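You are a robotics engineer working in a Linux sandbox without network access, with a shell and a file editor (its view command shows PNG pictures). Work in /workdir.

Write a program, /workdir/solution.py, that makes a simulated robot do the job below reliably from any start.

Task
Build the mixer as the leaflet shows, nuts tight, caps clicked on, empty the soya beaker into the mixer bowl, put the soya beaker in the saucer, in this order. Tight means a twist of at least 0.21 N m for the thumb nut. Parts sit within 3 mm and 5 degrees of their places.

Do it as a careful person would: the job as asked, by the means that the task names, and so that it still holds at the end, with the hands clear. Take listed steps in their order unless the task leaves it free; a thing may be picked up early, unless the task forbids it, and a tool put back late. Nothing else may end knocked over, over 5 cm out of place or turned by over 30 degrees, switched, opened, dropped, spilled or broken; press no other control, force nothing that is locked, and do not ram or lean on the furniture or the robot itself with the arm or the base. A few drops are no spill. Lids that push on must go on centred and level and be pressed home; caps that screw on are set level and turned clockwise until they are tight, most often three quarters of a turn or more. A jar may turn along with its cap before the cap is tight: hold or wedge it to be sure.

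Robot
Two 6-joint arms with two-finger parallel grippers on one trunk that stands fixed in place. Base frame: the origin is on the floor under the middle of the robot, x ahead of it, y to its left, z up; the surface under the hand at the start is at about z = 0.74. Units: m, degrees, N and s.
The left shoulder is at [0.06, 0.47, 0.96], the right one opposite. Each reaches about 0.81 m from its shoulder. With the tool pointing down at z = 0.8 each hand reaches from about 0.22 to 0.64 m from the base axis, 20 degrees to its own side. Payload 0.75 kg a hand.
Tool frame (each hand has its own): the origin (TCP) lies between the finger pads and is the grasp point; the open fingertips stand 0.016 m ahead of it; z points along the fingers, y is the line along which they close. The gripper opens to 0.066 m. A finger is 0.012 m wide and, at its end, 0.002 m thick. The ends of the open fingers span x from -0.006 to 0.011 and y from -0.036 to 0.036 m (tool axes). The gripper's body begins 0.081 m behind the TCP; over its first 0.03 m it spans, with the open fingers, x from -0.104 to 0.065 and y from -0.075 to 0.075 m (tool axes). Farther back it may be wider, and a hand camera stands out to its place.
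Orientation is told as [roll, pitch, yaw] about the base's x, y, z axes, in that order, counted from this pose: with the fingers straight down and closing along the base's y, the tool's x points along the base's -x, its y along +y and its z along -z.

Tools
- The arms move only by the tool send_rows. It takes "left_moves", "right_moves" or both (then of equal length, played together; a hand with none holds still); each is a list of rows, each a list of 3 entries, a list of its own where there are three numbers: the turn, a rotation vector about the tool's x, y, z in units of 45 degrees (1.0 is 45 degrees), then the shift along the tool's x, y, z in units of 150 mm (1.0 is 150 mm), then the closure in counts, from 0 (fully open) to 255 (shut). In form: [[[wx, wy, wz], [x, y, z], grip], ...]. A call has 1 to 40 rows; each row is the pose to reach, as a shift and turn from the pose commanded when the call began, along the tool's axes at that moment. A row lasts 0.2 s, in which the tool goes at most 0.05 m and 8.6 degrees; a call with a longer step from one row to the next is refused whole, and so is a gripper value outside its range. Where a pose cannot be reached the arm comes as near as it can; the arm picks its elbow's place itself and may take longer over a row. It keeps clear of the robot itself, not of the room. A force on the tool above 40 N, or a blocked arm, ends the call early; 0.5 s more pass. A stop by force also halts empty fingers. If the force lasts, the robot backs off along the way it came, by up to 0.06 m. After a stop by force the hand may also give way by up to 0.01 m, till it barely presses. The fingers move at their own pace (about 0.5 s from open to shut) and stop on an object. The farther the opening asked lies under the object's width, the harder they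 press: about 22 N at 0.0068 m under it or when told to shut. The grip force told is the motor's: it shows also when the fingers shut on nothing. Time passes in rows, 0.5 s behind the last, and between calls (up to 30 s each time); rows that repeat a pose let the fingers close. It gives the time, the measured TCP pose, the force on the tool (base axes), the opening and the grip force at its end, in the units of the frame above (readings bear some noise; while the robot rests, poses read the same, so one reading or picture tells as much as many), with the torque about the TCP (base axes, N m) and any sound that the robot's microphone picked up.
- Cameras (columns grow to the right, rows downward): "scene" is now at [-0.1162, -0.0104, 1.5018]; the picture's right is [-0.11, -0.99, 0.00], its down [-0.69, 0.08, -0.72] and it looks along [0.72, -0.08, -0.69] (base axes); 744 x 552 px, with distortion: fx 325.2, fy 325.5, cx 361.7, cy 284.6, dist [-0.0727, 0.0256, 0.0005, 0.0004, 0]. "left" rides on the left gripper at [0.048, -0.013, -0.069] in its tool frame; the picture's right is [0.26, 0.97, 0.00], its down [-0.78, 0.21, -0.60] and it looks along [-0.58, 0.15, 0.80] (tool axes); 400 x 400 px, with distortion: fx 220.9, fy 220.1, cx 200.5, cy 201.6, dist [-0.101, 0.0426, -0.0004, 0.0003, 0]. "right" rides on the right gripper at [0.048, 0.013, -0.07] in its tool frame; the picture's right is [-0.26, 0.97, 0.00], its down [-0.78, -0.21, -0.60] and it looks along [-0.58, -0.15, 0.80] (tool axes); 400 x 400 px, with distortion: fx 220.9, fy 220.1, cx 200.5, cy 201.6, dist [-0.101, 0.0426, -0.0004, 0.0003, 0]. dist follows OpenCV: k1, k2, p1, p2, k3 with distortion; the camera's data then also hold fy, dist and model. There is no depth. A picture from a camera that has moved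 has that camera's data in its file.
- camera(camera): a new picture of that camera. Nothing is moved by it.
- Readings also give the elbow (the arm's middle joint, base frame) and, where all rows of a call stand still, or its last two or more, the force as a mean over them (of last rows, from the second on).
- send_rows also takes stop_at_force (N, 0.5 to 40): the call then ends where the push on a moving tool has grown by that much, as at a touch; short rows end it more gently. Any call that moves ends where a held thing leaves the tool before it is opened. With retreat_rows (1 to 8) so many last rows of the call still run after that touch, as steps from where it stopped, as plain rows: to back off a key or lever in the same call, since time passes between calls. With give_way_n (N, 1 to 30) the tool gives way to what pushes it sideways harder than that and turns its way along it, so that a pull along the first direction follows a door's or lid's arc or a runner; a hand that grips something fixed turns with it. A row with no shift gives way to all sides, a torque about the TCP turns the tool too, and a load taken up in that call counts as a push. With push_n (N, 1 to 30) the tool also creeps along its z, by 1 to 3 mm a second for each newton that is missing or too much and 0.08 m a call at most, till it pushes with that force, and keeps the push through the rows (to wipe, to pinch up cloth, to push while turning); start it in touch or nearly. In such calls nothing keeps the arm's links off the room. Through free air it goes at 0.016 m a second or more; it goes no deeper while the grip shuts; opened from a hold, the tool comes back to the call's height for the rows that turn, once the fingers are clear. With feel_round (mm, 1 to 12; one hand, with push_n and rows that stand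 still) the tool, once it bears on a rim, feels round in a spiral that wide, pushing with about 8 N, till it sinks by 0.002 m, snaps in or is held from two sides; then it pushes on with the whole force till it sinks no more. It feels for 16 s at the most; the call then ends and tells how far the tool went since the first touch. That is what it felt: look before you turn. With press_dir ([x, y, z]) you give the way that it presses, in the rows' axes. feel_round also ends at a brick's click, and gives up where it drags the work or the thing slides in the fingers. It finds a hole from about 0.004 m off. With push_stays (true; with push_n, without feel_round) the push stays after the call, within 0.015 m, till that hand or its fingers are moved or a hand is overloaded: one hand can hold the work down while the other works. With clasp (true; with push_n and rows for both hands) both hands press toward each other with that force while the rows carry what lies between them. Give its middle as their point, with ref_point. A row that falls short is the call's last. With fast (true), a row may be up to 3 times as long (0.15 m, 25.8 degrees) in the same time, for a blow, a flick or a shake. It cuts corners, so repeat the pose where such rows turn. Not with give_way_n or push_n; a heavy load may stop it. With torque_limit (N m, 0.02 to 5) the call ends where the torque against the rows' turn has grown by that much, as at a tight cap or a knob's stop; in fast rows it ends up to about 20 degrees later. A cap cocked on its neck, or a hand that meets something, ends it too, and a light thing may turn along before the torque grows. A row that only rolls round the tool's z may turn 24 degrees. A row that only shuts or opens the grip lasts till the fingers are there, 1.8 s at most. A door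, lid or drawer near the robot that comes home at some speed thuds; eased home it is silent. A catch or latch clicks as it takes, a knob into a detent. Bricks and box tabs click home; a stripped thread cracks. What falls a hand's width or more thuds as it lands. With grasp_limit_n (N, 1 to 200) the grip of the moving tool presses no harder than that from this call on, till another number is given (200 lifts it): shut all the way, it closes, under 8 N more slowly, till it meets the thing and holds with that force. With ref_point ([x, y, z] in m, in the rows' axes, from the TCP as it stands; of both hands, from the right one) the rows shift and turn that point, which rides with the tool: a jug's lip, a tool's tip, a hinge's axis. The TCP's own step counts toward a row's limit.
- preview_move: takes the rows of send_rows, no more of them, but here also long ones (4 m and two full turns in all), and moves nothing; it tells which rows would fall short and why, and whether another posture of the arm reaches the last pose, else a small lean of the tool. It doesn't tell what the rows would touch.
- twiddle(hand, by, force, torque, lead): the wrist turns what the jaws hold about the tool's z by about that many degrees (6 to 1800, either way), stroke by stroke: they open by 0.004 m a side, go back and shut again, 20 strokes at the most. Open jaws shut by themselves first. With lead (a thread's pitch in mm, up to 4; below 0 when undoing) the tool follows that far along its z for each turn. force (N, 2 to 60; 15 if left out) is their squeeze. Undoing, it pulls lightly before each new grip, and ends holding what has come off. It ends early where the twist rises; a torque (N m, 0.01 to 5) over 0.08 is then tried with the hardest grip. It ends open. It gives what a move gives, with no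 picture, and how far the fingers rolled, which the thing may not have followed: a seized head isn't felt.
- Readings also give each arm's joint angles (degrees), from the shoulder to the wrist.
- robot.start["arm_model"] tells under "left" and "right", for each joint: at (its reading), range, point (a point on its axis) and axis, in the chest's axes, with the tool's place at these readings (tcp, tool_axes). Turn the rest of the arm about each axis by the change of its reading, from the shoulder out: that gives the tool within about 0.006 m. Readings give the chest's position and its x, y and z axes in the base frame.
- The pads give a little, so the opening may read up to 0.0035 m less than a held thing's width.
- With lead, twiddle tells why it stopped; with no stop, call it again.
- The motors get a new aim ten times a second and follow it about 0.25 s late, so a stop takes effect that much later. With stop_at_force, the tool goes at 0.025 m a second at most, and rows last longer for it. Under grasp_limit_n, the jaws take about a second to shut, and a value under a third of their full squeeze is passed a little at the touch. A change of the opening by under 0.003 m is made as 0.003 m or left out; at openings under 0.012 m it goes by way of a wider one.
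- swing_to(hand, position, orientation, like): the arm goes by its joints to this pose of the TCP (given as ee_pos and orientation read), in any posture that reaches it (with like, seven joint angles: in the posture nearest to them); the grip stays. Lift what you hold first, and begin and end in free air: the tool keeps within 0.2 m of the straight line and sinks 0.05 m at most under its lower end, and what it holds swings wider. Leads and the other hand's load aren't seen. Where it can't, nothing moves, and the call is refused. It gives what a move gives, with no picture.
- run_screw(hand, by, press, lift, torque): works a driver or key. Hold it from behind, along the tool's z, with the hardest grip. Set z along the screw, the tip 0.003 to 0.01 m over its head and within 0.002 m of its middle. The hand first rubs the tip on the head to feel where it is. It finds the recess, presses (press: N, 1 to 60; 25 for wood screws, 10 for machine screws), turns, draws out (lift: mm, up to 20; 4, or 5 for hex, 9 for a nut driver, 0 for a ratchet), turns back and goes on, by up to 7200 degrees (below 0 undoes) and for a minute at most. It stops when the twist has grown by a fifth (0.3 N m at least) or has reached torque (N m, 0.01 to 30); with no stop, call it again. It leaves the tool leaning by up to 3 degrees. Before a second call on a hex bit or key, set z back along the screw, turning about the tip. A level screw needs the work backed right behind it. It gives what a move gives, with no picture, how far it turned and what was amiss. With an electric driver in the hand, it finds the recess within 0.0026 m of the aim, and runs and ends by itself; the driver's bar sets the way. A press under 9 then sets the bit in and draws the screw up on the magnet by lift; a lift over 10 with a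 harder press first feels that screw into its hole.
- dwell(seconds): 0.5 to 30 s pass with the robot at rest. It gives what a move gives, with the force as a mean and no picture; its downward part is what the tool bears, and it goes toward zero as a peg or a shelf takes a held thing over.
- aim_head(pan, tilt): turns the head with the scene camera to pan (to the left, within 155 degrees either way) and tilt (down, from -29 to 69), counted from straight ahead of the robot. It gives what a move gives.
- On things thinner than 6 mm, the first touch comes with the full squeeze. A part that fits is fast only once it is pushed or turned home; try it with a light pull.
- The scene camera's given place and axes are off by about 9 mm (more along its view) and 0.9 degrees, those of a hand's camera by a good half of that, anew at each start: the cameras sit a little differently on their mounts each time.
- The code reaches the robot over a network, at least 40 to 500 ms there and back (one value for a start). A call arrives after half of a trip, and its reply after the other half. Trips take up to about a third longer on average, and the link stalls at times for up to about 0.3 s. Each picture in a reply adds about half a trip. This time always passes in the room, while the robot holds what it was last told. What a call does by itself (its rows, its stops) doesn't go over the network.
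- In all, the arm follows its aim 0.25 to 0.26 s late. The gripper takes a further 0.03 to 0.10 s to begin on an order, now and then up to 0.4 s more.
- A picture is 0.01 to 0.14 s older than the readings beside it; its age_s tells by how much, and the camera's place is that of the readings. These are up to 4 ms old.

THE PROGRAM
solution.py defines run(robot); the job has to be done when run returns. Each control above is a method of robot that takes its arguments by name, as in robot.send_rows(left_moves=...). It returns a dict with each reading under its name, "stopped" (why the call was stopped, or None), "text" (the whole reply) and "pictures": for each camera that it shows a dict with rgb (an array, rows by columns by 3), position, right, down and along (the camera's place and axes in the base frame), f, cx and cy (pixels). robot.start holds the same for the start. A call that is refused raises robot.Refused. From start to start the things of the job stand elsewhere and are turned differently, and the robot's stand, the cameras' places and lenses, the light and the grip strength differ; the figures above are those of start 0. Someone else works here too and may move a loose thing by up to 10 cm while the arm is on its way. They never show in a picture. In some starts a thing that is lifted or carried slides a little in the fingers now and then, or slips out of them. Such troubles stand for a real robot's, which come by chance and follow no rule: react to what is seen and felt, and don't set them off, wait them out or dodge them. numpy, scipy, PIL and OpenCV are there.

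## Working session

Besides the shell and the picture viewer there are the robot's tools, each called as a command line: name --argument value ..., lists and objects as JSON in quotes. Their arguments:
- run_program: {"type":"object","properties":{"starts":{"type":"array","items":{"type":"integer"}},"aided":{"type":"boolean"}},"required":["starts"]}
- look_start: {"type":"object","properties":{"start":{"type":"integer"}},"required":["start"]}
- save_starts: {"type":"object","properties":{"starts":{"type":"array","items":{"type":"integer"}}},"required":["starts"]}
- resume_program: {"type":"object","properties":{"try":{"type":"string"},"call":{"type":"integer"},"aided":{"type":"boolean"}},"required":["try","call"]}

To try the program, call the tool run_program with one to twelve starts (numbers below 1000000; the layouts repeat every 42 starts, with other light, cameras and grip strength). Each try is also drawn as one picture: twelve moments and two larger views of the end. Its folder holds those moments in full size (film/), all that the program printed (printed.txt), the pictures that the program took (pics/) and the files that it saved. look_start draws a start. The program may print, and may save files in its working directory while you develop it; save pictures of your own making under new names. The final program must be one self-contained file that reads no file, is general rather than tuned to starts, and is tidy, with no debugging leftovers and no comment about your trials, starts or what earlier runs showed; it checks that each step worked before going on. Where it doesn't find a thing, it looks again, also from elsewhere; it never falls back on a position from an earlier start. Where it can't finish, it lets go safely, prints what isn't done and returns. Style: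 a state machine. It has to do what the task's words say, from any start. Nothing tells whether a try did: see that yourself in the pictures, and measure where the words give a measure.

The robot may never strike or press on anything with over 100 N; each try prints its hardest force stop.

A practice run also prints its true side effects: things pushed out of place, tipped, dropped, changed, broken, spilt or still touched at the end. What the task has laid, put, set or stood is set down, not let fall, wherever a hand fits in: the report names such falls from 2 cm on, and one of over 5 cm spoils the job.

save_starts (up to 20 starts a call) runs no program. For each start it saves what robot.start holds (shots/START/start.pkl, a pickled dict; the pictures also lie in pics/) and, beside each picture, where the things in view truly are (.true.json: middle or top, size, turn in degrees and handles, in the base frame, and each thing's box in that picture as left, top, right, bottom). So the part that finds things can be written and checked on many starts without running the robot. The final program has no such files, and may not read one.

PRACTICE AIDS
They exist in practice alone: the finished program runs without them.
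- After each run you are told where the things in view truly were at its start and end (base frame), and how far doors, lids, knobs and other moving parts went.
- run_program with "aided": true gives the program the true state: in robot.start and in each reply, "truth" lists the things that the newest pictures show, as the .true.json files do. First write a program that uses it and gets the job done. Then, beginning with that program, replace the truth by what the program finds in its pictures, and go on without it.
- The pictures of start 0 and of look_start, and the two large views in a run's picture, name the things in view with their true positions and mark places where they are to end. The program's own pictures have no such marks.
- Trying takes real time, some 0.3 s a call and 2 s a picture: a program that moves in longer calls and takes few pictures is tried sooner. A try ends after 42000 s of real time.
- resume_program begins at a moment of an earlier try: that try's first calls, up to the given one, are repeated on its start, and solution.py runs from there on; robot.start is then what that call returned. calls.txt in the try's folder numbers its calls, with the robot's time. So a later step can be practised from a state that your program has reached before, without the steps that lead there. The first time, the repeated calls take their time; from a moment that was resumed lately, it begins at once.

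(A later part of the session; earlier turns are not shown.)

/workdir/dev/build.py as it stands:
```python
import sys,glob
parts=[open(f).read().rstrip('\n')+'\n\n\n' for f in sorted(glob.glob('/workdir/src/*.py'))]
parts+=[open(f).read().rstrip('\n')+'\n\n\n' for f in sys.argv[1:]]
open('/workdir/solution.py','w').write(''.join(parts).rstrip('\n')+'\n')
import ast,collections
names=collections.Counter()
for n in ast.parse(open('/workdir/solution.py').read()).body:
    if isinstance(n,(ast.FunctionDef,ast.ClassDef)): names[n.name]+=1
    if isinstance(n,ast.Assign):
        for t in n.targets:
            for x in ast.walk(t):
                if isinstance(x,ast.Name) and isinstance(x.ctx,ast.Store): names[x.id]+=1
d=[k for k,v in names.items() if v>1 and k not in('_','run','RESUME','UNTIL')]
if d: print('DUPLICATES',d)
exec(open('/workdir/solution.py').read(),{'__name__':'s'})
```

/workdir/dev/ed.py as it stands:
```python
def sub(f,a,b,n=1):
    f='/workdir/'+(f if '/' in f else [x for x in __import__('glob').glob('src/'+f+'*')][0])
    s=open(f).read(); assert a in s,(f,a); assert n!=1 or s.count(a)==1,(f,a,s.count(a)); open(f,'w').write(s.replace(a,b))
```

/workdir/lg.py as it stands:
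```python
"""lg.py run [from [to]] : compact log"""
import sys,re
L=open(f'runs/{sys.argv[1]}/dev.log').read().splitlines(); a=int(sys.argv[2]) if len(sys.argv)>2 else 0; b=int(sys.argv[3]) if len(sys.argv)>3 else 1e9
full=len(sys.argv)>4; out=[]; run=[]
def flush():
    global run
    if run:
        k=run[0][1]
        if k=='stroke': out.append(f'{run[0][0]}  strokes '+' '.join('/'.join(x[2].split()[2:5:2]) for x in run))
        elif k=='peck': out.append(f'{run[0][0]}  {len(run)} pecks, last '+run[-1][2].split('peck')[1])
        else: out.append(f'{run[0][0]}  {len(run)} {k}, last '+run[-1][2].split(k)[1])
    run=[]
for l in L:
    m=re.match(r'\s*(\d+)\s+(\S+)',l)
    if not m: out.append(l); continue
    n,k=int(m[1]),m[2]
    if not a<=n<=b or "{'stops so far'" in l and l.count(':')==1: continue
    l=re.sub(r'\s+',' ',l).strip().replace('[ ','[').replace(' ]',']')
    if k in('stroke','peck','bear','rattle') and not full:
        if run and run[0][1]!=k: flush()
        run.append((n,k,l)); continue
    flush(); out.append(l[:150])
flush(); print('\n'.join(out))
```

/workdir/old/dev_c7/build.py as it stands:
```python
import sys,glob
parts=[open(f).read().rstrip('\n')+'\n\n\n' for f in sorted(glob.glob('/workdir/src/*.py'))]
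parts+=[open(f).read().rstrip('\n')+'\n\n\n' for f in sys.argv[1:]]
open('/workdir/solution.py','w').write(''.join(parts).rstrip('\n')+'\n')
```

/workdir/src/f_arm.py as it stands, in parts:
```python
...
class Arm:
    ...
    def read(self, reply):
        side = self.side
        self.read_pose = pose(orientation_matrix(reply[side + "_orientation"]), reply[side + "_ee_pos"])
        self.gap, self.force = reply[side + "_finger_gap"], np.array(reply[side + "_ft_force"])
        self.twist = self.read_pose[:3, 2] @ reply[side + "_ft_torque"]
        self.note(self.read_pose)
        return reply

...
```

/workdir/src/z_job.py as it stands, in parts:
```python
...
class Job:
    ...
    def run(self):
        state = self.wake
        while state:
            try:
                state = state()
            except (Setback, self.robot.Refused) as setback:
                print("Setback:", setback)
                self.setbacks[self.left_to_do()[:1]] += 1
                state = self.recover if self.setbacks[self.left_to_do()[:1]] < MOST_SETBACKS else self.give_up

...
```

```bash
cd /workdir && python - <<'E'
exec(open('dev/ed.py').read())
sub('z_job','except (Setback, self.robot.Refused) as setback:\n                print','except (Setback, ValueError, self.robot.Refused) as setback:\n                print')
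E
ls runs | tail -20; ls runs/055_start88/ck; cat > dev/x.py <<'E'
RESUME='/workdir/runs/055_start88/ck/0652.pkl'
E
python dev/build.py dev/aid.py dev/x.py; python lg.py 055_start88 560 700 | tail -30
```

```text
045_start7
046_start0
046_start7
047_start7
048_start29
049_start29
050_start29
051_start71
051_start76
052_start76
053_start76
054_start85
054_start88
054_start89
054_start94
055_start88
056_start88
057_start88
058_start88
059_start88
0491.pkl
0506.pkl
0513.pkl
0549.pkl
0652.pkl
0660.pkl
0663.pkl
0666.pkl
0669.pkl
570  strokes 295/-0.06 295/-0.03 294/-0.05 294/-0.05 294/-0.04 295/-0.01 182/0.26
648 final twist -0.39
652 == fetch (fit the nut) t 1414
657 make_out nut True 1.24 axis [0. 0. -10.]
657 SETBACK the nut can't be taken fetch/clear_round
657 == recover (fit the nut) t 1427
660 == fetch (fit the nut) t 1435
660 SETBACK the nut can't be taken fetch/clear_round
660 == recover (fit the nut) t 1435
663 == fetch (fit the nut) t 1441
663 SETBACK the nut can't be taken fetch/clear_round
663 == recover (fit the nut) t 1441
666 == fetch (fit the nut) t 1448
666 SETBACK the nut can't be taken fetch/clear_round
666 == recover (fit the nut) t 1448
669 == fetch (fit the nut) t 1454
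669 SETBACK the nut can't be taken fetch/clear_round
669 == give_up (fit the nut) t 1454
670 stand [425.5 -131.1 -37.] t 1460 setbacks 10
```

resume_program --try "055_start88" --call 652 --aided true

```text
start 88: the program ran to its end; ended at 1426 s after 12 calls; force stops 0; side effects: none; picture: runs/060_start88/film.png
truly, at the start (base frame, m): mixer stand middle [0.462, -0.037, 0.808], turned -177.0 degrees; mixer bowl middle [0.538, 0.262, 0.776], turned -153.0 degrees; mixer paddle middle [0.55, -0.383, 0.807], turned -134.0 degrees; mixer bridge middle [0.249, -0.06, 0.745], turned -93.0 degrees; long sleeve middle [0.307, -0.312, 0.795], turned -78.0 degrees; long sleeve middle [0.32, -0.371, 0.795], turned -78.0 degrees; shaft bush middle [0.368, -0.602, 0.75], turned 89.0 degrees; mixer crank middle [0.539, -0.553, 0.757], turned 1.0 degrees; thumb nut middle [0.344, -0.174, 0.747], turned 125.0 degrees; thumb nut middle [0.44, -0.236, 0.747], turned 28.0 degrees; shaft cap middle [0.398, -0.438, 0.748], turned 29.0 degrees; crank cap middle [0.313, -0.411, 0.759], turned 52.0 degrees; soya beaker middle [0.339, 0.101, 0.783], turned 14.0 degrees; saucer top [0.298, 0.249, 0.744], turned -78.0 degrees; saucer middle [0.298, 0.249, 0.746], turned -78.0 degrees; peg board middle [0.296, -0.391, 0.753], turned -78.0 degrees
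truly, at the end (base frame, m): mixer stand middle [0.425, -0.129, 0.808], turned 144.0 degrees; mixer bowl middle [0.425, -0.127, 0.79], turned 126.0 degrees; mixer paddle middle [0.425, -0.126, 0.825], turned -125.0 degrees; mixer bridge middle [0.425, -0.128, 0.854], turned 144.0 degrees; long sleeve middle [0.324, -0.055, 0.801], turned -57.0 degrees; long sleeve middle [0.526, -0.202, 0.801], turned -74.0 degrees; shaft bush middle [0.425, -0.127, 0.859], turned 151.0 degrees; mixer crank middle [0.543, -0.554, 0.757], turned -1.0 degrees; thumb nut middle [0.634, -0.055, 0.747], turned -58.0 degrees; thumb nut middle [0.455, -0.615, 0.747], turned -21.0 degrees; shaft cap middle [0.398, -0.438, 0.748], turned 29.0 degrees; crank cap middle [0.31, -0.41, 0.759], turned 140.0 degrees; soya beaker middle [0.339, 0.101, 0.783], turned 14.0 degrees; saucer top [0.298, 0.249, 0.744], turned -78.0 degrees; peg board middle [0.295, -0.392, 0.753], turned -77.0 degrees; leaflet middle [0.754, -0.095, 0.873], turned -90.0 degrees
Not done: fit the nut, fit the crank, fit the crank cap, fit the shaft cap, empty the beaker, put the beaker in the saucer
```

```bash
cd /workdir && cat runs/060_start88/dev.log; python lg.py 055_start88 491 660; ls runs/055_start88; head -3 runs/055_start88/calls.txt | cut -c1-200; wc -l runs/055_start88/calls.txt
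```

```text
  652 == fetch (fit the nut) t 0
  656 SETBACK the right arm was stopped: right hand out of reach, approached as far as the arm can fetch/examine/peer/travel/check
  656 == recover (fit the nut) t 1417
  658 SETBACK a straight move is out of reach recover/withdraw/lift/move
  658 == recover (fit the nut) t 1419
  660 SETBACK a straight move is out of reach recover/withdraw/lift/move
  660 == recover (fit the nut) t 1421
  662 SETBACK a straight move is out of reach recover/withdraw/lift/move
  662 == recover (fit the nut) t 1423
  664 SETBACK a straight move is out of reach recover/withdraw/lift/move
  664 == give_up (fit the nut) t 1426
  664 stand [ 425.5 -130.9  -36.9] t 1426 setbacks 10
491 == fetch (fit the nut) t 0
491 pick nut right cost 0.2 lean 0 w 28 [436.6 -313.8 746.6] -> [524.5 -207.1 860.1]
502 gap 24.8 in hand [-1.8 0.1 -0.5] turn [0.2 0. 0.]
502 == fit (fit the nut) t 1086
503 !! row 6 (right hand): the held thing left the tool; the commanded pose is now the
503 SETBACK the nut slipped out of the fingers fit/approach/travel/check
503 == recover (fit the nut) t 1089
506 == seek (fit the nut) t 1094
513 find nut True 0.91 [473.8 -284.8 746.9]
513 == fetch (fit the nut) t 1108
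513 pick nut right cost 0.1 lean 0 w 28 [449.6 -621. 747.] -> [525.2 -206.2 860.6]
526 gap 26.8 in hand [-0.5 0.2 0.3] turn [0.8 -0.5 0.]
526 == fit (fit the nut) t 1136
535  2 pecks, last  off [0. 0.] at [-1. 1.2 11.1]
545 let go at [-1.3 0.9 6.8] seen True [-0.1 0.4 6.2]
545 == check_seat (fit the nut) t 1174
549 == tighten_nut (fit the nut) t 1181
559  strokes 295/-0.03 295/-0.06 295/-0.03 294/-0.05 294/-0.05 294/-0.04 295/-0.01 182/0.26
648 final twist -0.39
652 == fetch (fit the nut) t 1414
657 make_out nut True 1.24 axis [0. 0. -10.]
657 SETBACK the nut can't be taken fetch/clear_round
657 == recover (fit the nut) t 1427
660 == fetch (fit the nut) t 1435
660 SETBACK the nut can't be taken fetch/clear_round
660 == recover (fit the nut) t 1435
calls.txt
ck
dev.log
film
film.png
look
looks.pkl
pics
printed.txt
solution.py
1 1.9 s swing_to
2 3.7 s dwell
3 4.0 s camera
670 runs/055_start88/calls.txt
```

View /workdir/runs/060_start88/film.png

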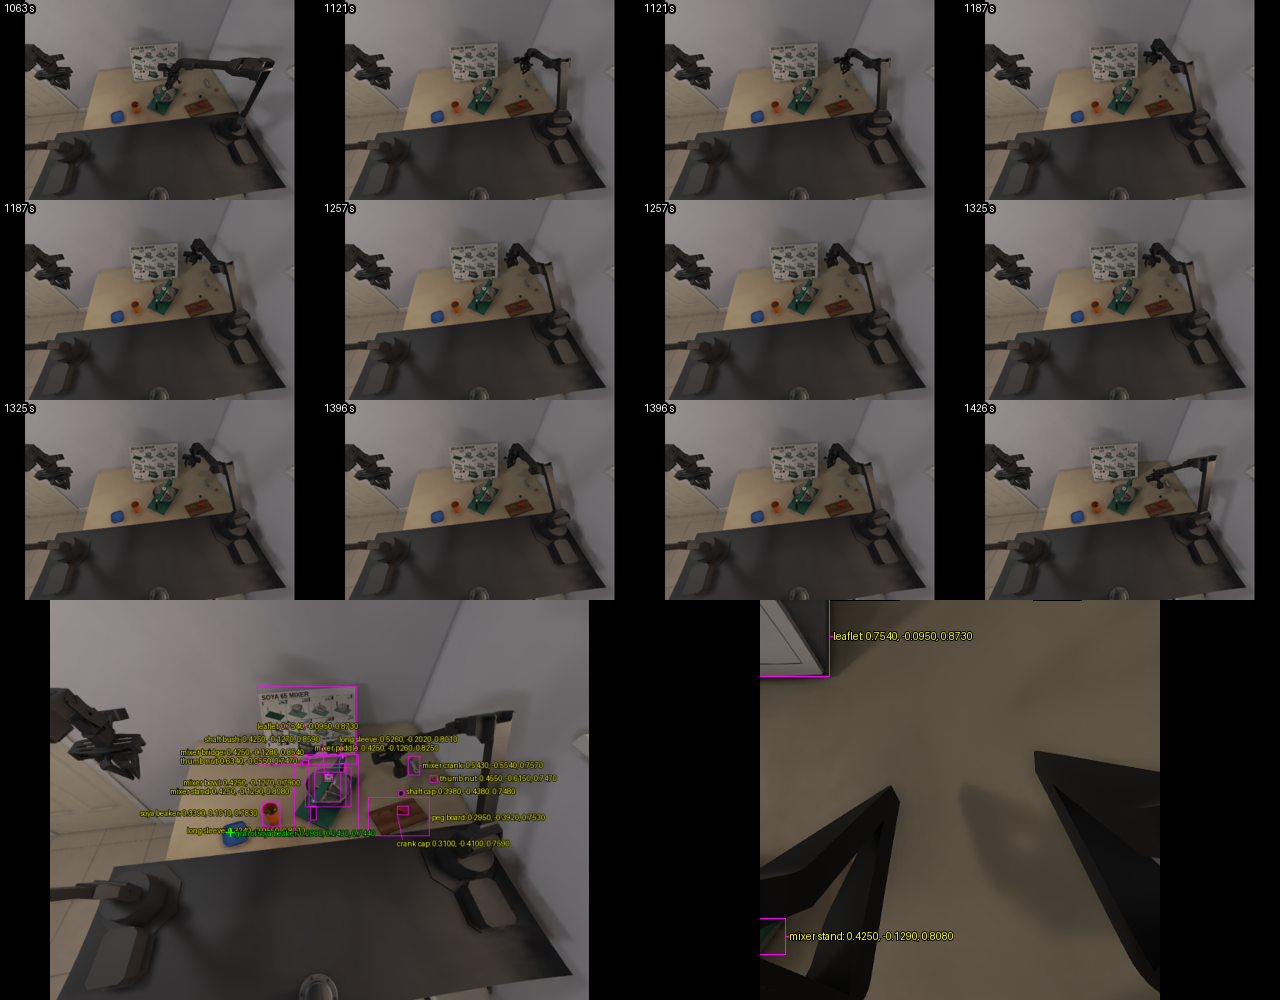

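```bash
cd /workdir && cat > dev/x.py <<'E'
RESUME='/workdir/runs/054_start88/ck/0491.pkl'
E
python dev/build.py dev/aid.py dev/x.py; cat src/f_arm.py src/i_hand.py
```

```text
# ---------------------------------------------------------------------------
# The arms: kinematics, and moves that allow for the joints' play
# ---------------------------------------------------------------------------

class Setback(Exception):
    """A step did not work as meant; the state machine decides how to go on."""


class NoViewpoint(Setback):
    """There is no place from which to look at something."""


class NoWay(Setback):
    """No way was found to take or move a thing."""


def orientation_matrix(roll_pitch_yaw):
    return Rotation.from_euler("xyz", roll_pitch_yaw, degrees=True).as_matrix() @ TOOL_DOWN


def raised(T, height):
    return T + np.outer([0, 0, height, 0], [0, 0, 0, 1])


def within(miss, allowed):
    return norm(miss[:2]) < allowed[0] and (np.abs(miss) < allowed).all()


class Arm:
    UPPER, CRANKED, FOREARM, HAND = 0.30585, 11.227 * DEG, 0.3, 0.1998
    LOWEST = np.radians([-120, -95, 14, -150, 18, -168])
    HIGHEST = np.radians([120, 67, 165, 150, 120, 168])
    EASY = np.radians([[-90, -60, 50, -60, 45, -110], [90, 50, 140, 60, 110, 110], [30, 20, 20, 60, 20, 50]])
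    OFFSETS = np.radians([1.0, 0.4, 0.5, 2.6, 2.0, 2.6])
    WANDER = np.radians([0.04, 0.04, 0.06, 0.08, 0.08, 0.08])
    SCATTER = np.radians([0.09, 0.13, 0.18, 0.13, 0.16, 0.13])
    LEARNABLE = np.radians([[0.8, 1.8, 3.0, 2.0, 2.0, 1.5], [0.1, 0.5, 0.3, 0.12, 0.15, 0.12]]).T
    STIFFNESS = np.array([130, 180, 180, 35, 35, 7.4])
    OPENING = 0.066

    def __init__(self, robot, estimator, side):
        self.robot, self.estimator, self.side = robot, estimator, side
        self.sign = 1 if side == "right" else -1
        self.shoulder = np.array([0.06, -0.47 * self.sign, 0.96])
        self.errors = np.zeros(15)
        self.index = estimator.enrol(self, np.diag(np.r_[self.OFFSETS, self.WANDER, 0.005, 0.005, 0.001] ** 2))
        self.q = None
        self.read(robot.start)
        self.command = self.q.copy()
        self.learnt, self.doubt = np.zeros((6, 2)), np.tile(np.diag([25.0, 0.5]), (6, 1, 1))
        self.grip, self.held, self.stopped, self.clicked = 0, None, None, False

    # Kinematics. Joint vectors are readings; poses are true ones, as far as the filter knows.

    def chain(self, q):
        """The nominal tool pose, and each joint's axis and a point on it."""
        turret = rot_z(q[0])
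        elbow = self.shoulder + (turret @ rot_y(q[1] + self.CRANKED))[:, 2] * self.UPPER
        forearm = turret @ rot_y(q[1] + q[2])
        wrist = elbow + forearm[:, 2] * self.FOREARM
        rolled = forearm @ rot_z(q[3])
        R = rolled @ rot_y(q[4]) @ rot_z(q[5])
        axes = np.array([UP, turret[:, 1], turret[:, 1], forearm[:, 2], rolled[:, 1], R[:, 2]])
        points = np.array([self.shoulder, self.shoulder, elbow, wrist, wrist, wrist])
        return pose(R, wrist + R[:, 2] * self.HAND), axes, points

    def inverse(self, T):
        """The nominal joint angles for a tool pose, or for an array of them."""
        w = T[..., :3, 3] - T[..., :3, 2] * self.HAND - self.shoulder
        a, b, d = self.UPPER, self.FOREARM, np.linalg.norm(w, axis=-1)
        lift = np.arccos(np.clip((a * a + d * d - b * b) / (2 * a * d), -1, 1))
        bend = np.arccos(np.clip((d * d - a * a - b * b) / (2 * a * b), -1, 1))
        q1, q2 = np.arctan2(w[..., 1], w[..., 0]), np.arccos(w[..., 2] / d) - lift - self.CRANKED
        q3 = bend + self.CRANKED
        c1, s1, c, s = (f(angle)[..., None] for angle in (q1, q2 + q3) for f in (np.cos, np.sin))
        outward, y = c1 * T[..., 0, :3] + s1 * T[..., 1, :3], c1 * T[..., 1, :3] - s1 * T[..., 0, :3]
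        x, z = c * outward - s * T[..., 2, :3], s * outward + c * T[..., 2, :3]
        return np.stack([q1, q2, q3, np.arctan2(y[..., 2], x[..., 2]), np.arccos(np.clip(z[..., 2], -1, 1)),
                         np.arctan2(z[..., 1], -z[..., 0])], -1)

    def shift(self, step):
        self.errors += step

    def tool_at(self, q):
        T = self.chain(q + self.errors[:6] + self.errors[6:12])[0]
        T[:3, 3] += self.errors[12:]
        return T

    @property
    def pose(self):
        return self.tool_at(self.q)

    def locate(self):
        _, axes, points = self.chain(self.q + self.errors[:6])
        twists = np.vstack([cross(points + self.errors[12:], axes).T, axes.T])
        J = self.estimator.locate()[1]
        J[:, self.index] = np.hstack([twists, twists, np.eye(6, 3)])
        return self.pose, J

    def readings_for(self, T):
        return self.inverse(T - pose(np.eye(3), self.errors[12:]) + np.eye(4)) - self.errors[:6] - self.errors[6:12]

    def solve(self, T, margin=0.0):
        """The readings at which the tool truly is at T, or None if it can't get there."""
        q = self.readings_for(T)
        return q if (q > self.LOWEST + margin).all() and (q < self.HIGHEST - margin).all() else None

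    def strain(self, T):
        """How awkward tool poses are for the arm; infinite where they are out of reach."""
        q = self.readings_for(T)
        beyond = np.maximum(0, np.maximum(self.EASY[0] - q, q - self.EASY[1])) / self.EASY[2]
        reached = ((q > self.LOWEST + 2.5 * DEG) & (q < self.HIGHEST - 2.5 * DEG)).all(-1)
        return np.where(reached, (beyond ** 2).sum(-1), np.inf)

    # Readings

    def note(self, T):
        """Takes in a read tool pose; the part of the arm's error that wanders fades with travel."""
        q = self.inverse(T)
        if self.q is not None:
            keep = np.exp(-norm(q - self.q) / (40 * DEG) - 0.01)
            wander = slice(self.index.start + 6, self.index.start + 12)
            self.errors[6:12] *= keep
            self.estimator.replace(wander, keep * np.eye(len(self.estimator.P))[wander])
            self.estimator.P[wander, wander] += (1 - keep ** 2) * np.diag(self.WANDER ** 2)
        self.q = q

    def read(self, reply):
        side = self.side
        self.read_pose = pose(orientation_matrix(reply[side + "_orientation"]), reply[side + "_ee_pos"])
        self.gap, self.force = reply[side + "_finger_gap"], np.array(reply[side + "_ft_force"])
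        self.twist = self.read_pose[:3, 2] @ reply[side + "_ft_torque"]
        self.note(self.read_pose)
        return reply

    # Moves

    def play(self, q):
        """The middle and half the width of the band, counted from the command, in which the readings rest."""
        T, axes, points = self.chain(q)
        moment = 9 * (points[3] + T[:3, 2] * 0.085 - points)
        moment[1:3] += 7.75 * (points[2] - points[1:3]) + 4 * (points[3] - points[1:3])
        load = (cross(moment, -UP) * axes).sum(1)
        sag = [0, 0.25, 0.4, 0, 0, 0] + load * [0, 0.14, 0, 0.45, 0.3, 0]
        half = [0.14, 0.5, 0.42, 0.15, 0.18, 0.15] + load * [0, 0.08, 0, 0, 0, 0]
        return sag * DEG + self.learnt[:, 0], half * DEG + self.learnt[:, 1]

    def learn_play(self, miss, sense, travel):
        """A small Kalman filter for each joint. The band's middle changes with the posture."""
        keep = np.exp(-travel / 0.25 - 0.002)
        self.doubt[:, 0, 0] += (1 - keep ** 2) * (25 - self.doubt[:, 0, 0])
        self.doubt[:, [0, 1], [1, 0]] *= keep
        dragged = (sense == 0) & (np.abs(miss) > 0.15 * DEG)
        sense = np.where(dragged, np.sign(miss), sense)
        h = np.column_stack([np.abs(sense), -sense])
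        Ph = np.einsum("jab,jb->ja", self.doubt, h)
        gain = Ph / (1 + (h * Ph).sum(1, keepdims=True))
        self.doubt -= gain[:, :, None] * Ph[:, None]
        self.learnt = np.clip(self.learnt + gain * miss[:, None], -self.LEARNABLE, self.LEARNABLE)

    def commands_along(self, path):
        """Commands that make the readings follow path, where that ends, and which way each joint went last."""
        commands, last, sense = [], self.q, np.zeros(6)
        for q in path:
            moving = np.abs(q - last) > 0.02 * DEG
            sense = np.where(moving, np.sign(q - last), sense)
            sag, half = self.play(q)
            if not commands:
                commands.append(last - sag + sense * half)
            last = np.where(moving, q, last)
            commands.append(last - sag + sense * half)
        return commands, last, sense

    def rows_for(self, commands):
        """Splits the commands into steps that a row may take."""
        steps, last = [], self.command
        for q in commands:
            count, load = 0, 1.0
            while load >= 1:
                count = int(max(count, 1) * load - 1e-9) + 1
                part = [last + (q - last) * k / count for k in range(count + 1)]
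                tools = [self.chain(p)[0] for p in part]
                gaps = [pose_gap(a, b) for a, b in zip(tools, tools[1:])]
                turn = 8.3 * DEG if (q != last)[:5].any() else 23 * DEG
                load = max(max(norm(gap[:3]) / 0.048, norm(gap[3:]) / turn) for gap in gaps)
            steps += part[1:]
            last = q
        return steps

    def send(self, commands, **options):
        """Plays joint commands; returns the last reply."""
        steps = self.rows_for(commands)
        while True:
            batch, steps = steps[:40], steps[40:]
            back = inv(self.chain(self.command)[0])
            rows = [[list(rot_log(D[:3, :3]) / (45 * DEG)), list(D[:3, 3] / 0.15), self.grip]
                    for D in (back @ self.chain(q)[0] for q in batch)]
            reply = self.read(self.robot.send_rows(**{self.side + "_moves": rows}, **options))
            self.command = batch[-1]
            self.clicked |= any(word in str(reply.get("heard")) for word in ("snap", "click"))
            self.stopped = reply["stopped"] or next((key for key in reply if "out of reach" in key), None)
            if self.stopped:
                self.command = self.q.copy()
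            if self.stopped or not steps:
                return reply

    def follow(self, path, rest=3, contact=False, **options):
        """Moves along a path of readings and ends with the motors at ease. Free moves teach it the play."""
        travel = 0.4 * norm((path[-1] - self.q)[:5])
        if travel > 0.1:
            self.learnt[:, 0] *= 0.3
        commands, end, sense = self.commands_along(path)
        reply = self.send(commands + commands[-1:] * rest + [end - self.play(end)[0]], **options)
        self.learn_play(*((0 * end, 0 * sense) if self.stopped or contact else (self.q - end, sense)), travel)
        return reply

    def ramp(self, command, rows, rest):
        return self.send([self.command + (command - self.command) * min(1, (k + 1) / rows) for k in range(rows + rest)])

    def relax(self, rows=1):
        """Takes the load off the motors where the arm stands."""
        return self.ramp(self.q - self.play(self.q)[0], rows, rows > 1)

    def bear(self, q, force, point):
        """Commands the posture q, and so far beyond it that a point of the tool pushes with the force."""
        torques = force @ self.levers(point)[:3]
        sag, half = self.play(q)
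        return self.ramp(q - sag + np.clip(torques, -1, 1) * half + torques / self.STIFFNESS, 2, 2)

    def straight(self, goal, step=0.02, start=None):
        """Readings along the straight way to goal, or None."""
        start = self.pose if start is None else start
        gap = pose_gap(goal, start)
        count = int(max(norm(gap[:3]), norm(gap[3:]) * 0.2) / step) + 1
        path = [self.solve(nudged(start, gap * (k + 1) / count), -2 * DEG) for k in range(count)]
        if any(q is None for q in path):
            return None
        return path if np.abs(np.diff([self.readings_for(start)] + path, axis=0)).max() < 30 * DEG else None

    def move(self, goal, step=0.02, **options):
        path = self.straight(goal, step)
        if path is None:
            raise Setback("a straight move is out of reach")
        return self.follow(path, **options)

    def levers(self, point):
        """How a point of the tool shifts, and how the tool turns, with each joint."""
        T, axes, points = self.chain(self.q + self.errors[:6])
        return np.vstack([cross(axes, apply(T, point) - points).T, axes.T])

    def miss(self, goal, point):
        return np.r_[apply(goal, point) - apply(self.pose, point), pose_gap(goal, self.pose)[3:]]

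    def trim(self, miss, levers, allowed):
        """The change of readings that best makes up for a miss. Each joint that moves adds scatter."""
        miss, J = miss / allowed, levers / allowed[:, None]
        best = miss @ miss, np.zeros(6)
        for choice in range(1, 64):
            free, dq = [j for j in range(6) if choice >> j & 1], np.zeros(6)
            dq[free] = np.linalg.lstsq(J[:, free], miss, rcond=1e-3)[0]
            cost = norm(J @ dq - miss) ** 2 + 0.5 * norm((J * self.SCATTER)[:, free]) ** 2
            if cost < best[0]:
                best = cost, dq
        return best[1]

    def settle(self, goal, point=(0, 0, 0), across=MM, along=2 * MM, lean=DEG, tries=5, hover=0.0):
        """Brings a point of the tool to its place in goal, or to where a dip by hover will take it there."""
        allowed = np.array([across, across, along, lean, lean, lean])
        for _ in range(tries):
            miss, levers = self.miss(goal, point), self.levers(point)
            if hover:
                shear = np.eye(6)
                shear[:2, 2] = -levers[:2, 1] / levers[2, 1]
                miss, levers = shear @ miss + np.eye(6)[2] * hover, shear @ levers
            dq = self.trim(miss, levers, allowed)
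            if within(miss, allowed) or not dq.any():
                break
            self.follow([self.q + dq])
            if self.stopped:
                break

    def dip(self, point, depth):
        """Lowers a point of the tool by the shoulder alone, which bears lightly on whatever stops it."""
        step = -np.eye(6)[1] * depth / self.levers(point)[2, 1]
        self.follow([self.q + step / 2, self.q + step], 4, depth > 0)

    def set_grip(self, gap, rows=1, **options):
        self.grip = int(np.clip(round(255 * (1 - gap / self.OPENING)), 0, 255))
        return self.send([self.command] * rows, **options)

    def swing(self, T):
        """A long move through free air that also puts the command at a known place."""
        angles = Rotation.from_matrix(T[:3, :3] @ TOOL_DOWN).as_euler("xyz", degrees=True)
        self.read(self.robot.swing_to(hand=self.side, position=list(T[:3, 3]), orientation=list(angles)))
        self.command = self.inverse(T)


# ---------------------------------------------------------------------------
# The hands: looking, travelling, taking hold and letting go
# ---------------------------------------------------------------------------

PAD_X = 3 * MM
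TIP = np.array([4, 0, 16]) * MM
VIEWING_TURNS = [rot_z(yaw * DEG) @ rot_y(lean * DEG) @ rot_x(tip * DEG) @ TOOL_DOWN
                 for yaw in range(0, 360, 15) for lean in range(-45, 61, 15) for tip in (0, -20, 20)]


def backed(T, distance):
    return T @ pose(p=(0, 0, -distance))


# A way to take a thing: the tool's pose in the thing's frame as it is held, and as the fingers come in.
Grasp = namedtuple("Grasp", "held entry pinch lean")


def grasps(kind, T, rough=False):
    """The ways to pinch a thing that lies at T. Rough ones may also come in tipped to a side."""
    upright, back = T[:3, :3], inv(T)
    if not kind.period and abs(T[2, 2]) < 0.99:
        upright = upright @ rot_z(heading(T[2, :2]))
    for pinch in kind.pinches:
        y, point = upright @ pinch.closing, T[:3, 3] + upright @ pinch.point
        if pinch.rough <= rough and abs(y[2] - (pinch.closing[2] if abs(pinch.closing[2]) < 0.5 else 0)) < 0.12:
            down, pads = unit(y * y[2] - UP), pose(p=[-PAD_X, 0, -pinch.depth])
            for lean, tip in itertools.product(pinch.leans, (0, -11, 11) if pinch.rough else (0,)):
                z = down * np.cos(lean * DEG) + cross(y, down) * np.sin(lean * DEG)
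                at = back @ pose(np.column_stack([cross(y, z), y, z]), point)
                yield Grasp(at @ pads, at @ pose(rot_x(tip * DEG)) @ pads, pinch, np.hypot(lean, 4 * tip))


class Hand(Arm):
    def __init__(self, robot, world, side):
        super().__init__(robot, world.estimator, side)
        self.world, self.parked = world, True
        self.home = pose(TOOL_DOWN, [0.33, -0.42 * self.sign, 1.08])

    def wake(self):
        """Goes to its resting place and finds out how its camera is mounted."""
        self.swing(self.home)
        self.read(self.robot.dwell(seconds=1))
        self.camera = Camera(self)
        for gap in (0.066, 0.03, 0.066):
            self.set_grip(gap, 2)
            self.camera.calibrate()

    # Looking

    def look(self, *wanted, others=3):
        """Takes a picture and fits the wanted things in it, and the largest others. True if all wanted showed."""
        view = self.view = self.camera.shoot()
        sizes = {}
        for thing in self.world.things:
            if thing.known and thing not in wanted and not thing.held and thing.name != "leaflet":
                shown = view.pixels_of(apply(thing.pose, thing.shape.edges[::12, :3]))[1]
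                sizes[thing] = shown.mean() * np.sqrt(thing.shape.radius) / norm(thing.middle - view.pose[:3, 3]) ** 2
        largest = [thing for thing in sorted(sizes, key=sizes.get, reverse=True)[:others] if sizes[thing] > 0.3]
        self.seen = {thing: observe(view, thing, thing in wanted) for thing in [*largest, *wanted]}
        return all(self.seen[thing] for thing in wanted)

    def viewpoints(self, point, distance, sight=-UP, high=False):
        """Tool poses with their costs, best first, from which the camera sees a point, as nearly along sight
        as may be. High ones keep away from wherever a thing might stand."""
        ray = self.camera.local[:3, :3] @ unit([0, -0.15, 1])
        extras = np.array([0] if high else [0, 0.035, 0.08])
        poses = np.array([pose(R, point - R @ (self.camera.local[:3, 3] + ray * (distance + extra)))
                          for extra in extras for R in VIEWING_TURNS])
        costs = self.strain(poses) + (np.arccos(np.minimum(poses[:, :3, :3] @ ray @ sight, 1)) / (30 * DEG)) ** 2
        costs += 0.1 * np.abs(self.readings_for(poses) - self.q).sum(1) + 40 * extras.repeat(len(VIEWING_TURNS))
        if high:
            costs[(poses[:, 2, 3] < TABLE_Z + 0.19) | (poses[:, 0, 3] > 0.56)] = np.inf
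        obstacles = self.world.obstacles()
        screens = [(thing.shape, inv(thing.pose)) for thing in self.world.standing()
                   if thing.shape.distance(apply(inv(thing.pose), [point]), 1.0) > 0]
        for k in np.argsort(costs)[:np.isfinite(costs).sum()]:
            eye = apply(poses[k], self.camera.local[:3, 3])
            hidden = not high and any(shape.hides(apply(back, eye), apply(back, [point + unit(eye - point) * 0.015]),
                                                  4 * MM)[0] for shape, back in screens)
            if not hidden and self.clearance(obstacles, poses[k], self.OPENING) > 0.024:
                yield costs[k], poses[k]

    def peer(self, point, distance, sight=-UP, high=False, wanted=()):
        """Goes where the camera sees the point, and looks. Returns the view."""
        for _, T in itertools.islice(self.viewpoints(point, distance, sight, high), 15):
            if self.route(T):
                self.travel(T)
                if self.grip:
                    self.set_grip(self.OPENING)
                self.look(*wanted)
                return self.view
        raise NoViewpoint("the %s hand finds no place to look from" % self.side)

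    def view_cost(self, T):
        """Grows as the camera sees the fingertips more from the side than from above."""
        sight = T[..., 2, :3] @ unit([-0.048, 0, 0.08])
        return (np.maximum(0, np.arccos(np.clip(-sight, -1, 1)) - 35 * DEG) / (25 * DEG)) ** 2

    # Travelling

    def clearance(self, obstacles, T, gap=None, load=True):
        shape = hand_shape(round((self.gap if gap is None else gap) / MM))
        least = obstacles.clearance(shape, T)
        if T[0, 3] < 0.42 and T[2, 3] < 1.0:
            x, y, z = apply(self.chain(self.readings_for(T))[0], shape.cloud).T
            trunk = np.maximum(x - 0.178, z - 0.84)
            shoulder = np.maximum(np.hypot(x - 0.06, np.abs(y) - 0.47) - 0.12, z - 0.98)
            least = min(least, trunk.min(), shoulder.min())
        if T[2, 2] > -0.95 and T[2, 3] - T[2, 2] * self.HAND < TABLE_Z + 0.24:
            _, axes, points = self.chain(self.readings_for(T))
            forearm = pose(np.column_stack([cross(axes[1], axes[3]), axes[1], axes[3]]), points[3])
            least = min(least, obstacles.clearance(FOREARM, forearm))
        if self.held and load:
            least = min(least, obstacles.clearance(self.held.shape, T @ self.held.local))
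        return least

    def keeps_clear(self, obstacles, path, margin):
        return all(self.clearance(obstacles, self.tool_at(q)) > margin for q in path)

    def way_up(self, obstacles, T, height):
        """Readings from T up to a height with room to spare; drawn back, in or off the wall if need be."""
        margin = min(5 * MM, self.clearance(obstacles, T) - MM)
        inward = unit((self.shoulder - T[:3, 3]) * [1, 1, 0])
        for back, pull, aside in ((0, 0, 0), (0, 0.02, 0), (0, 0.05, 0), (0, 0, 0.03), (0.035, 0, 0), (0, 0.09, 0),
                                  (0.035, 0.05, 0), (0.02, 0, 0.06), (0, 0.15, 0)):
            foot = backed(T, back)
            top = pose(T[:3, :3], foot[:3, 3] + [0, aside, max(0, height - foot[2, 3])] + inward * pull)
            if self.solve(top, -2 * DEG) is not None and self.clearance(obstacles, top) > 0.022:
                legs = self.straight(foot, start=T), self.straight(top, start=foot)
                if all(legs) and self.keeps_clear(obstacles, legs[0] + legs[1], margin):
                    return [self.readings_for(T)] + legs[0] * (1 + bool(back)) + legs[1]
        return None

    def joint_ways(self, a, b):
        """Ways between two postures by the joints: the direct one, then some that swerve from the wall."""
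        for swerve in np.outer([0, 10 * DEG, 20 * DEG], np.eye(6)[0]):
            corners, path = [a, a + swerve, b + swerve, b], []
            for p, q in zip(corners, corners[1:]):
                count = int(np.ceil(np.abs((q - p) * [0.6, 0.6, 0.5, 0.25, 0.25, 0.15]).max() / 0.02))
                path += [p + (q - p) * (k + 1) / count for k in range(count)]
            yield path + [b]

    def level_ways(self, A, B):
        """Ways between two tool poses on which a vessel stays level, turning either way round."""
        gap = B[:3, :3] @ A[:3, :3].T
        yaw = np.arctan2(gap[1, 0] - gap[0, 1], gap[0, 0] + gap[1, 1])
        rest = rot_log(rot_z(-yaw) @ gap)
        for bulge, turn in itertools.product((0, 0.08, -0.08, 0.16, 0.24), (yaw, yaw - np.copysign(2 * np.pi, yaw))):
            shares = np.linspace(0, 1, 2 + int(max(norm((B - A)[:3, 3]) + 2 * abs(bulge), 0.2 * abs(turn)) / 0.02))
            poses = np.array([pose(rot_z(turn * s) @ rot_exp(rest * s) @ A[:3, :3], (A + (B - A) * s)[:3, 3]) for s in shares])
            poses[:, :2, 3] += unit(poses[:, :2, 3] - self.shoulder[:2]) * bulge * np.sin(np.pi * shares)[:, None]
            path = self.readings_for(poses)
            if ((path > self.LOWEST - 2 * DEG) & (path < self.HIGHEST + 2 * DEG)).all() and (
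                    np.abs(np.diff(path, axis=0)).max() < 25 * DEG):
                yield list(path[1:])

    def route(self, goal):
        """Legs of readings that lead clear of everything to goal, or None."""
        start, obstacles = self.pose, self.world.obstacles()
        gap = pose_gap(goal, start)
        if norm(gap[:3]) + 0.15 * norm(gap[3:]) < 0.09:
            path = self.straight(goal, 0.012)
            margin = min(8 * MM, self.clearance(obstacles, start) - MM, self.clearance(obstacles, goal) - MM)
            if path and self.keeps_clear(obstacles, path, margin):
                return [path]
        ends = []
        for height in np.arange(min(start[2, 3], goal[2, 3]), 1.16, 0.025):
            up = self.way_up(obstacles, start, height)
            down = up and self.way_up(obstacles, goal, height)
            if down:
                level = self.held and self.held.kind.vessel
                ways = self.level_ways(*map(self.tool_at, (up[-1], down[-1]))) if level else self.joint_ways(up[-1], down[-1])
                ends.append((up, ways, down))
                across = next(ways, None)
                if across and self.keeps_clear(obstacles, across, 0.02):
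                    return [up[1:], across, down[-2::-1]]
        for up, ways, down in ends:
            for across in ways:
                if self.keeps_clear(obstacles, across, 0.018):
                    return [up[1:], across, down[-2::-1]]
        return None

    def park(self):
        if not self.parked:
            self.travel(self.home)
            self.parked = True

    def travel(self, goal):
        """Goes clear of everything to goal. The other hand makes way first."""
        self.other.park()
        self.parked = False
        legs = self.route(goal) if self.solve(goal) is not None else None
        if legs is None:
            raise Setback("no clear way for the %s hand" % self.side)
        stride = 1 if self.held and self.held.name == "beaker" else 2
        self.follow([q for leg in legs for q in leg[stride - 1:-1:stride] + leg[-1:] * 2])
        self.check()

    def check(self):
        """Raises a setback if the last move was cut short or the load is gone."""
        if self.held and self.gap < self.held_gap - max(3 * MM, 0.2 * self.held_gap):
            thing, self.held = self.held, None
            thing.lose()
            raise Setback("the %s slipped out of the fingers" % thing.name)
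        if self.stopped:
            raise Setback("the %s arm was stopped: %s" % (self.side, self.stopped))

    # Taking hold and letting go

    def access(self, T, pinch, around, everything):
        """The opening, the way back and the room on either side of a finger with which the tool can come in to T."""
        def room(extra, P=T, obstacles=around):
            return self.clearance(obstacles, P, min(self.OPENING, pinch.width + extra), False)

        extras = np.array([8, 6] if pinch.width == HUB_WALL * MM else [20, 15, 11, 8, 6]) * MM
        for extra in extras if room(extras[-1]) > 0.8 * MM else []:
            side = min(room(extra, raised(T, 4 * MM)), extra / 2)
            if side < min(4.5 * MM, extra / 2 - 0.5 * MM) and extra > extras[-1] or room(extra) < 0.8 * MM:
                continue
            for distance in (0.02, 0.04, 0.06, 0.08, 0.1):
                above = backed(T, distance)
                if self.solve(above) is None or room(extra, above) < 3 * MM:
                    break
                if distance > 0.03 and room(extra, above, everything) > extra / 2:
                    return min(self.OPENING, pinch.width + extra), distance, side
        return None

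    def take(self, thing, grasp):
        """Closes the fingers on the thing, and tells the filter where that leaves it in the hand."""
        pinch = self.pinch = grasp.pinch
        self.set_grip(0, 2)
        if abs(self.gap - pinch.width) > 4.5 * MM:
            self.set_grip(min(pinch.width + 12 * MM, self.OPENING), 2)
            thing.known = not thing.loose
            raise Setback("the fingers did not close on the %s as meant" % thing.name)
        local, R = inv(self.pose) @ thing.pose, inv(grasp.held)[:3, :3]
        if not thing.kind.period and not pinch.closing[2]:
            R = rot_between(R[:, 2], local[:3, 2] * [1, 0, 1]) @ R
        point = apply(grasp.held, [PAD_X, 0, pinch.depth])
        A = np.eye(6)
        A[:3, 3:] = skew(R @ point)
        thing.reset(self, pose(R, apply(local, point) * [1, 0, 1] - R @ point),
                    A @ variances([1.5, 0.5, 1.5], [1.5, 2.5, 1.5]) @ A.T)
        self.held, self.held_gap, self.taken_at = thing, self.gap, thing.pose

    def let_go(self):
        thing, self.held = self.held, None
        thing.attach(self.estimator)
        self.set_grip(min(self.pinch.width + (7 if self.pinch.width == HUB_WALL * MM else 12) * MM, self.OPENING), 2)

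    def lift(self, height):
        """Goes straight up, drawing in toward the shoulder where the reach asks for it."""
        inward = unit((self.shoulder - self.pose[:3, 3]) * [1, 1, 0])
        goals = (nudged(self.pose, np.r_[UP + inward * share, 0, 0, 0] * height) for share in (0, 0.2, 0.5, 1))
        self.move(next((goal for goal in goals if self.straight(goal)), self.pose), 0.012)

    def withdraw(self, distance=0.035):
        """Draws the open fingers back along themselves."""
        if self.straight(backed(self.pose, distance)):
            self.move(backed(self.pose, distance), 0.012)
        else:
            self.lift(distance)
```

resume_program --try "054_start88" --call 491 --aided true

```text
start 88: the program ran to its end; ended at 2267 s after 556 calls; force stops 0; side effects: sm cap is still touched; picture: runs/061_start88/film.png
truly, at the start (base frame, m): mixer stand middle [0.462, -0.037, 0.808], turned -177.0 degrees; mixer bowl middle [0.538, 0.262, 0.776], turned -153.0 degrees; mixer paddle middle [0.55, -0.383, 0.807], turned -134.0 degrees; mixer bridge middle [0.249, -0.06, 0.745], turned -93.0 degrees; long sleeve middle [0.307, -0.312, 0.795], turned -78.0 degrees; long sleeve middle [0.32, -0.371, 0.795], turned -78.0 degrees; shaft bush middle [0.368, -0.602, 0.75], turned 89.0 degrees; mixer crank middle [0.539, -0.553, 0.757], turned 1.0 degrees; thumb nut middle [0.344, -0.174, 0.747], turned 125.0 degrees; thumb nut middle [0.44, -0.236, 0.747], turned 28.0 degrees; shaft cap middle [0.398, -0.438, 0.748], turned 29.0 degrees; crank cap middle [0.313, -0.411, 0.759], turned 52.0 degrees; soya beaker middle [0.339, 0.101, 0.783], turned 14.0 degrees; saucer top [0.298, 0.249, 0.744], turned -78.0 degrees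; saucer middle [0.298, 0.249, 0.746], turned -78.0 degrees; peg board middle [0.296, -0.391, 0.753], turned -78.0 degrees
truly, at the end (base frame, m): mixer stand middle [0.425, -0.128, 0.808], turned 144.0 degrees; mixer bowl middle [0.426, -0.127, 0.79], turned 126.0 degrees; mixer paddle middle [0.425, -0.126, 0.825], turned -126.0 degrees; mixer bridge middle [0.425, -0.128, 0.854], turned 144.0 degrees; long sleeve middle [0.325, -0.054, 0.801], turned -57.0 degrees; shaft bush middle [0.425, -0.126, 0.859], turned 153.0 degrees; mixer crank middle [0.397, -0.105, 0.883], turned 144.0 degrees; thumb nut middle [0.324, -0.055, 0.866], turned -9.0 degrees; shaft cap middle [0.423, -0.127, 0.911], turned 28.0 degrees; crank cap middle [0.367, -0.083, 0.892], turned -48.0 degrees; soya beaker middle [0.339, 0.101, 0.783], turned 14.0 degrees; saucer top [0.298, 0.249, 0.744], turned -78.0 degrees; peg board middle [0.295, -0.392, 0.753], turned -77.0 degrees; leaflet middle [0.754, -0.095, 0.873], turned -90.0 degrees; saucer middle [0.298, 0.249, 0.746], turned -78.0 degrees
CRASH
```

```bash
cd /workdir && python lg.py 061_start88 491 2000 | cut -c1-220
```

```text
491 == fetch (fit the nut) t 0
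491 pick nut right cost 0.2 lean 0 w 28 [436.6 -313.8 746.6] -> [524.5 -207.1 860.1]
503 gap 24.8 in hand [-0.9 0.2 -1.] turn [-0.1 0.9 0.]
503 == fit (fit the nut) t 1088
514  1 pecks, last  off [0. 0.] at [0.5 -0.8 8.5]
519 let go at [0.3 -1.1 7.8] seen True [0.1 -0.6 6.5]
519 == check_seat (fit the nut) t 1119
523 == tighten_nut (fit the nut) t 1128
534  strokes 294/-0.01 295/-0.01 295/-0.07 295/-0.02 294/-0.08 294/-0.05 295/0.02 136/0.23
613 final twist -0.39
617 == fetch (fit the nut) t 1340
617 pick nut right cost 0.1 lean 0 w 28 [449.7 -620.9 746.9] -> [325.3 -56.7 860.3]
629 gap 26.8 in hand [0.1 0.2 -0.1] turn [0.2 -0.2 0.]
629 == fit (fit the nut) t 1364
640  6 pecks, last  off [-0.7 -1.2] at [-2.6 -0.1 6.6]
668 let go at [-2.5 -0.1 6.6] seen True [-0.6 -0.1 6.1]
668 == check_seat (fit the nut) t 1443
672 == tighten_nut (fit the nut) t 1450
683  strokes 294/-0.02 294/-0.01 295/-0.06 294/-0.02 294/-0.03 294/-0.03 294/-0.05 169/0.10
757 final twist -0.38
761 == fetch (fit the crank) t 1669
761 pick crank right cost 0.1 lean 0 w 16 [538.2 -560.7 756.5] -> [425.1 -129.9 869.6]
772 gap 14.8 in hand [-0.1 0.8 -0.6] turn [0.2 0.4 1.]
772 == fit (fit the crank) t 1692
783  3 pecks, last  off [1.4 0.] at [-0.5 2. 10.9]
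798 let go at [-1.2 -1.3 3.6] seen True [-0.1 -0.1 1.3]
798 == check_seat (fit the crank) t 1745
802 == fetch (fit the crank cap) t 1752
806 make_out crank cap True 1.11 axis [6.4 7.7 -0.]
806 pick crank cap right cost 3.8 lean 38 w 21 [306.9 -412.8 758.6] -> [368.8 -87.8 874.5]
818 gap 20.4 in hand [-0.2 0.8 0.5] turn [-0.2 -0.1 0.3]
818 == fit (fit the crank cap) t 1789
828  4 pecks, last  off [-1.4 0.] at [2.1 2.1 16.2]
850 let go at [2. 2.2 5.2] seen True [-0.1 0.2 -0.]
850 == check_seat (fit the crank cap) t 1854
854 == press_cap (fit the crank cap) t 1862
862  2 bear, last  [-0. -0. -7.] at [363.2 -84.8 912.5] read [2.8 1.8 15.1] gap 4.0
864 ++ {'heard': 'snap'}
864  1 bear, last  [-0. -0. -10.] at [363.4 -85.3 911.5] read [1. 0.1 18.4] gap 4.0
868 == fetch (fit the shaft cap) t 1888
873 make_out shaft cap True 1.29 axis [-0. -0. -10.]
873 pick shaft cap right cost 3.7 lean 38 w 18 [394.7 -442.6 748.1] -> [479.9 -521.2 751.7]
885 gap 16.8 in hand [-1.6 -0.1 3.9] turn [0.4 -1.3 -0.3]
895 == fetch (fit the shaft cap) t 1956
900 make_out shaft cap True 1.05 axis [5.1 8.6 -0.]
900 pick shaft cap right cost 2.0 lean 30 w 18 [477. -521. 748.9] -> [425.4 -130.8 882.3]
913 gap 16.4 in hand [-1.8 0.3 1.1] turn [0. 0.8 0.]
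913 == fit (fit the shaft cap) t 1995
925  27 pecks, last  off [-1.1 -3.2] at [-3.3 -0.8 8.]
1044 SETBACK the shaft cap does not find its way in fit
1044 == recover (fit the shaft cap) t 2262
1047 Traceback (most recent call last):
  File "solution.py", line 3257, in run
    try: state=state()
               ~~~~~^^
  File "solution.py", line 3032, in recover
    self.unload(hand)
    ~~~~~~~~~~~^^^^^^
  File "solution.py", line 3136, in unload
    put_aside(hand)
    ~~~~~~~~~^^^^^^
  File "solution.py", line 2157, in put_aside
    rests = [taken] + [rot_between(taken[:, 2], UP) @ taken] * (abs(taken[2, 2]) < 0.5)
                      ~~~~~~~~~~~~~~~~~~~~~~~~~~~~~~~~~~~~~~~^~~~~~~~~~~~~~~~~~~~~~~~~~
TypeError: can't multiply sequence by non-int of type 'numpy.bool'

1047 stand [425.6 -130.5 -36.7] t 2266 setbacks 5
```

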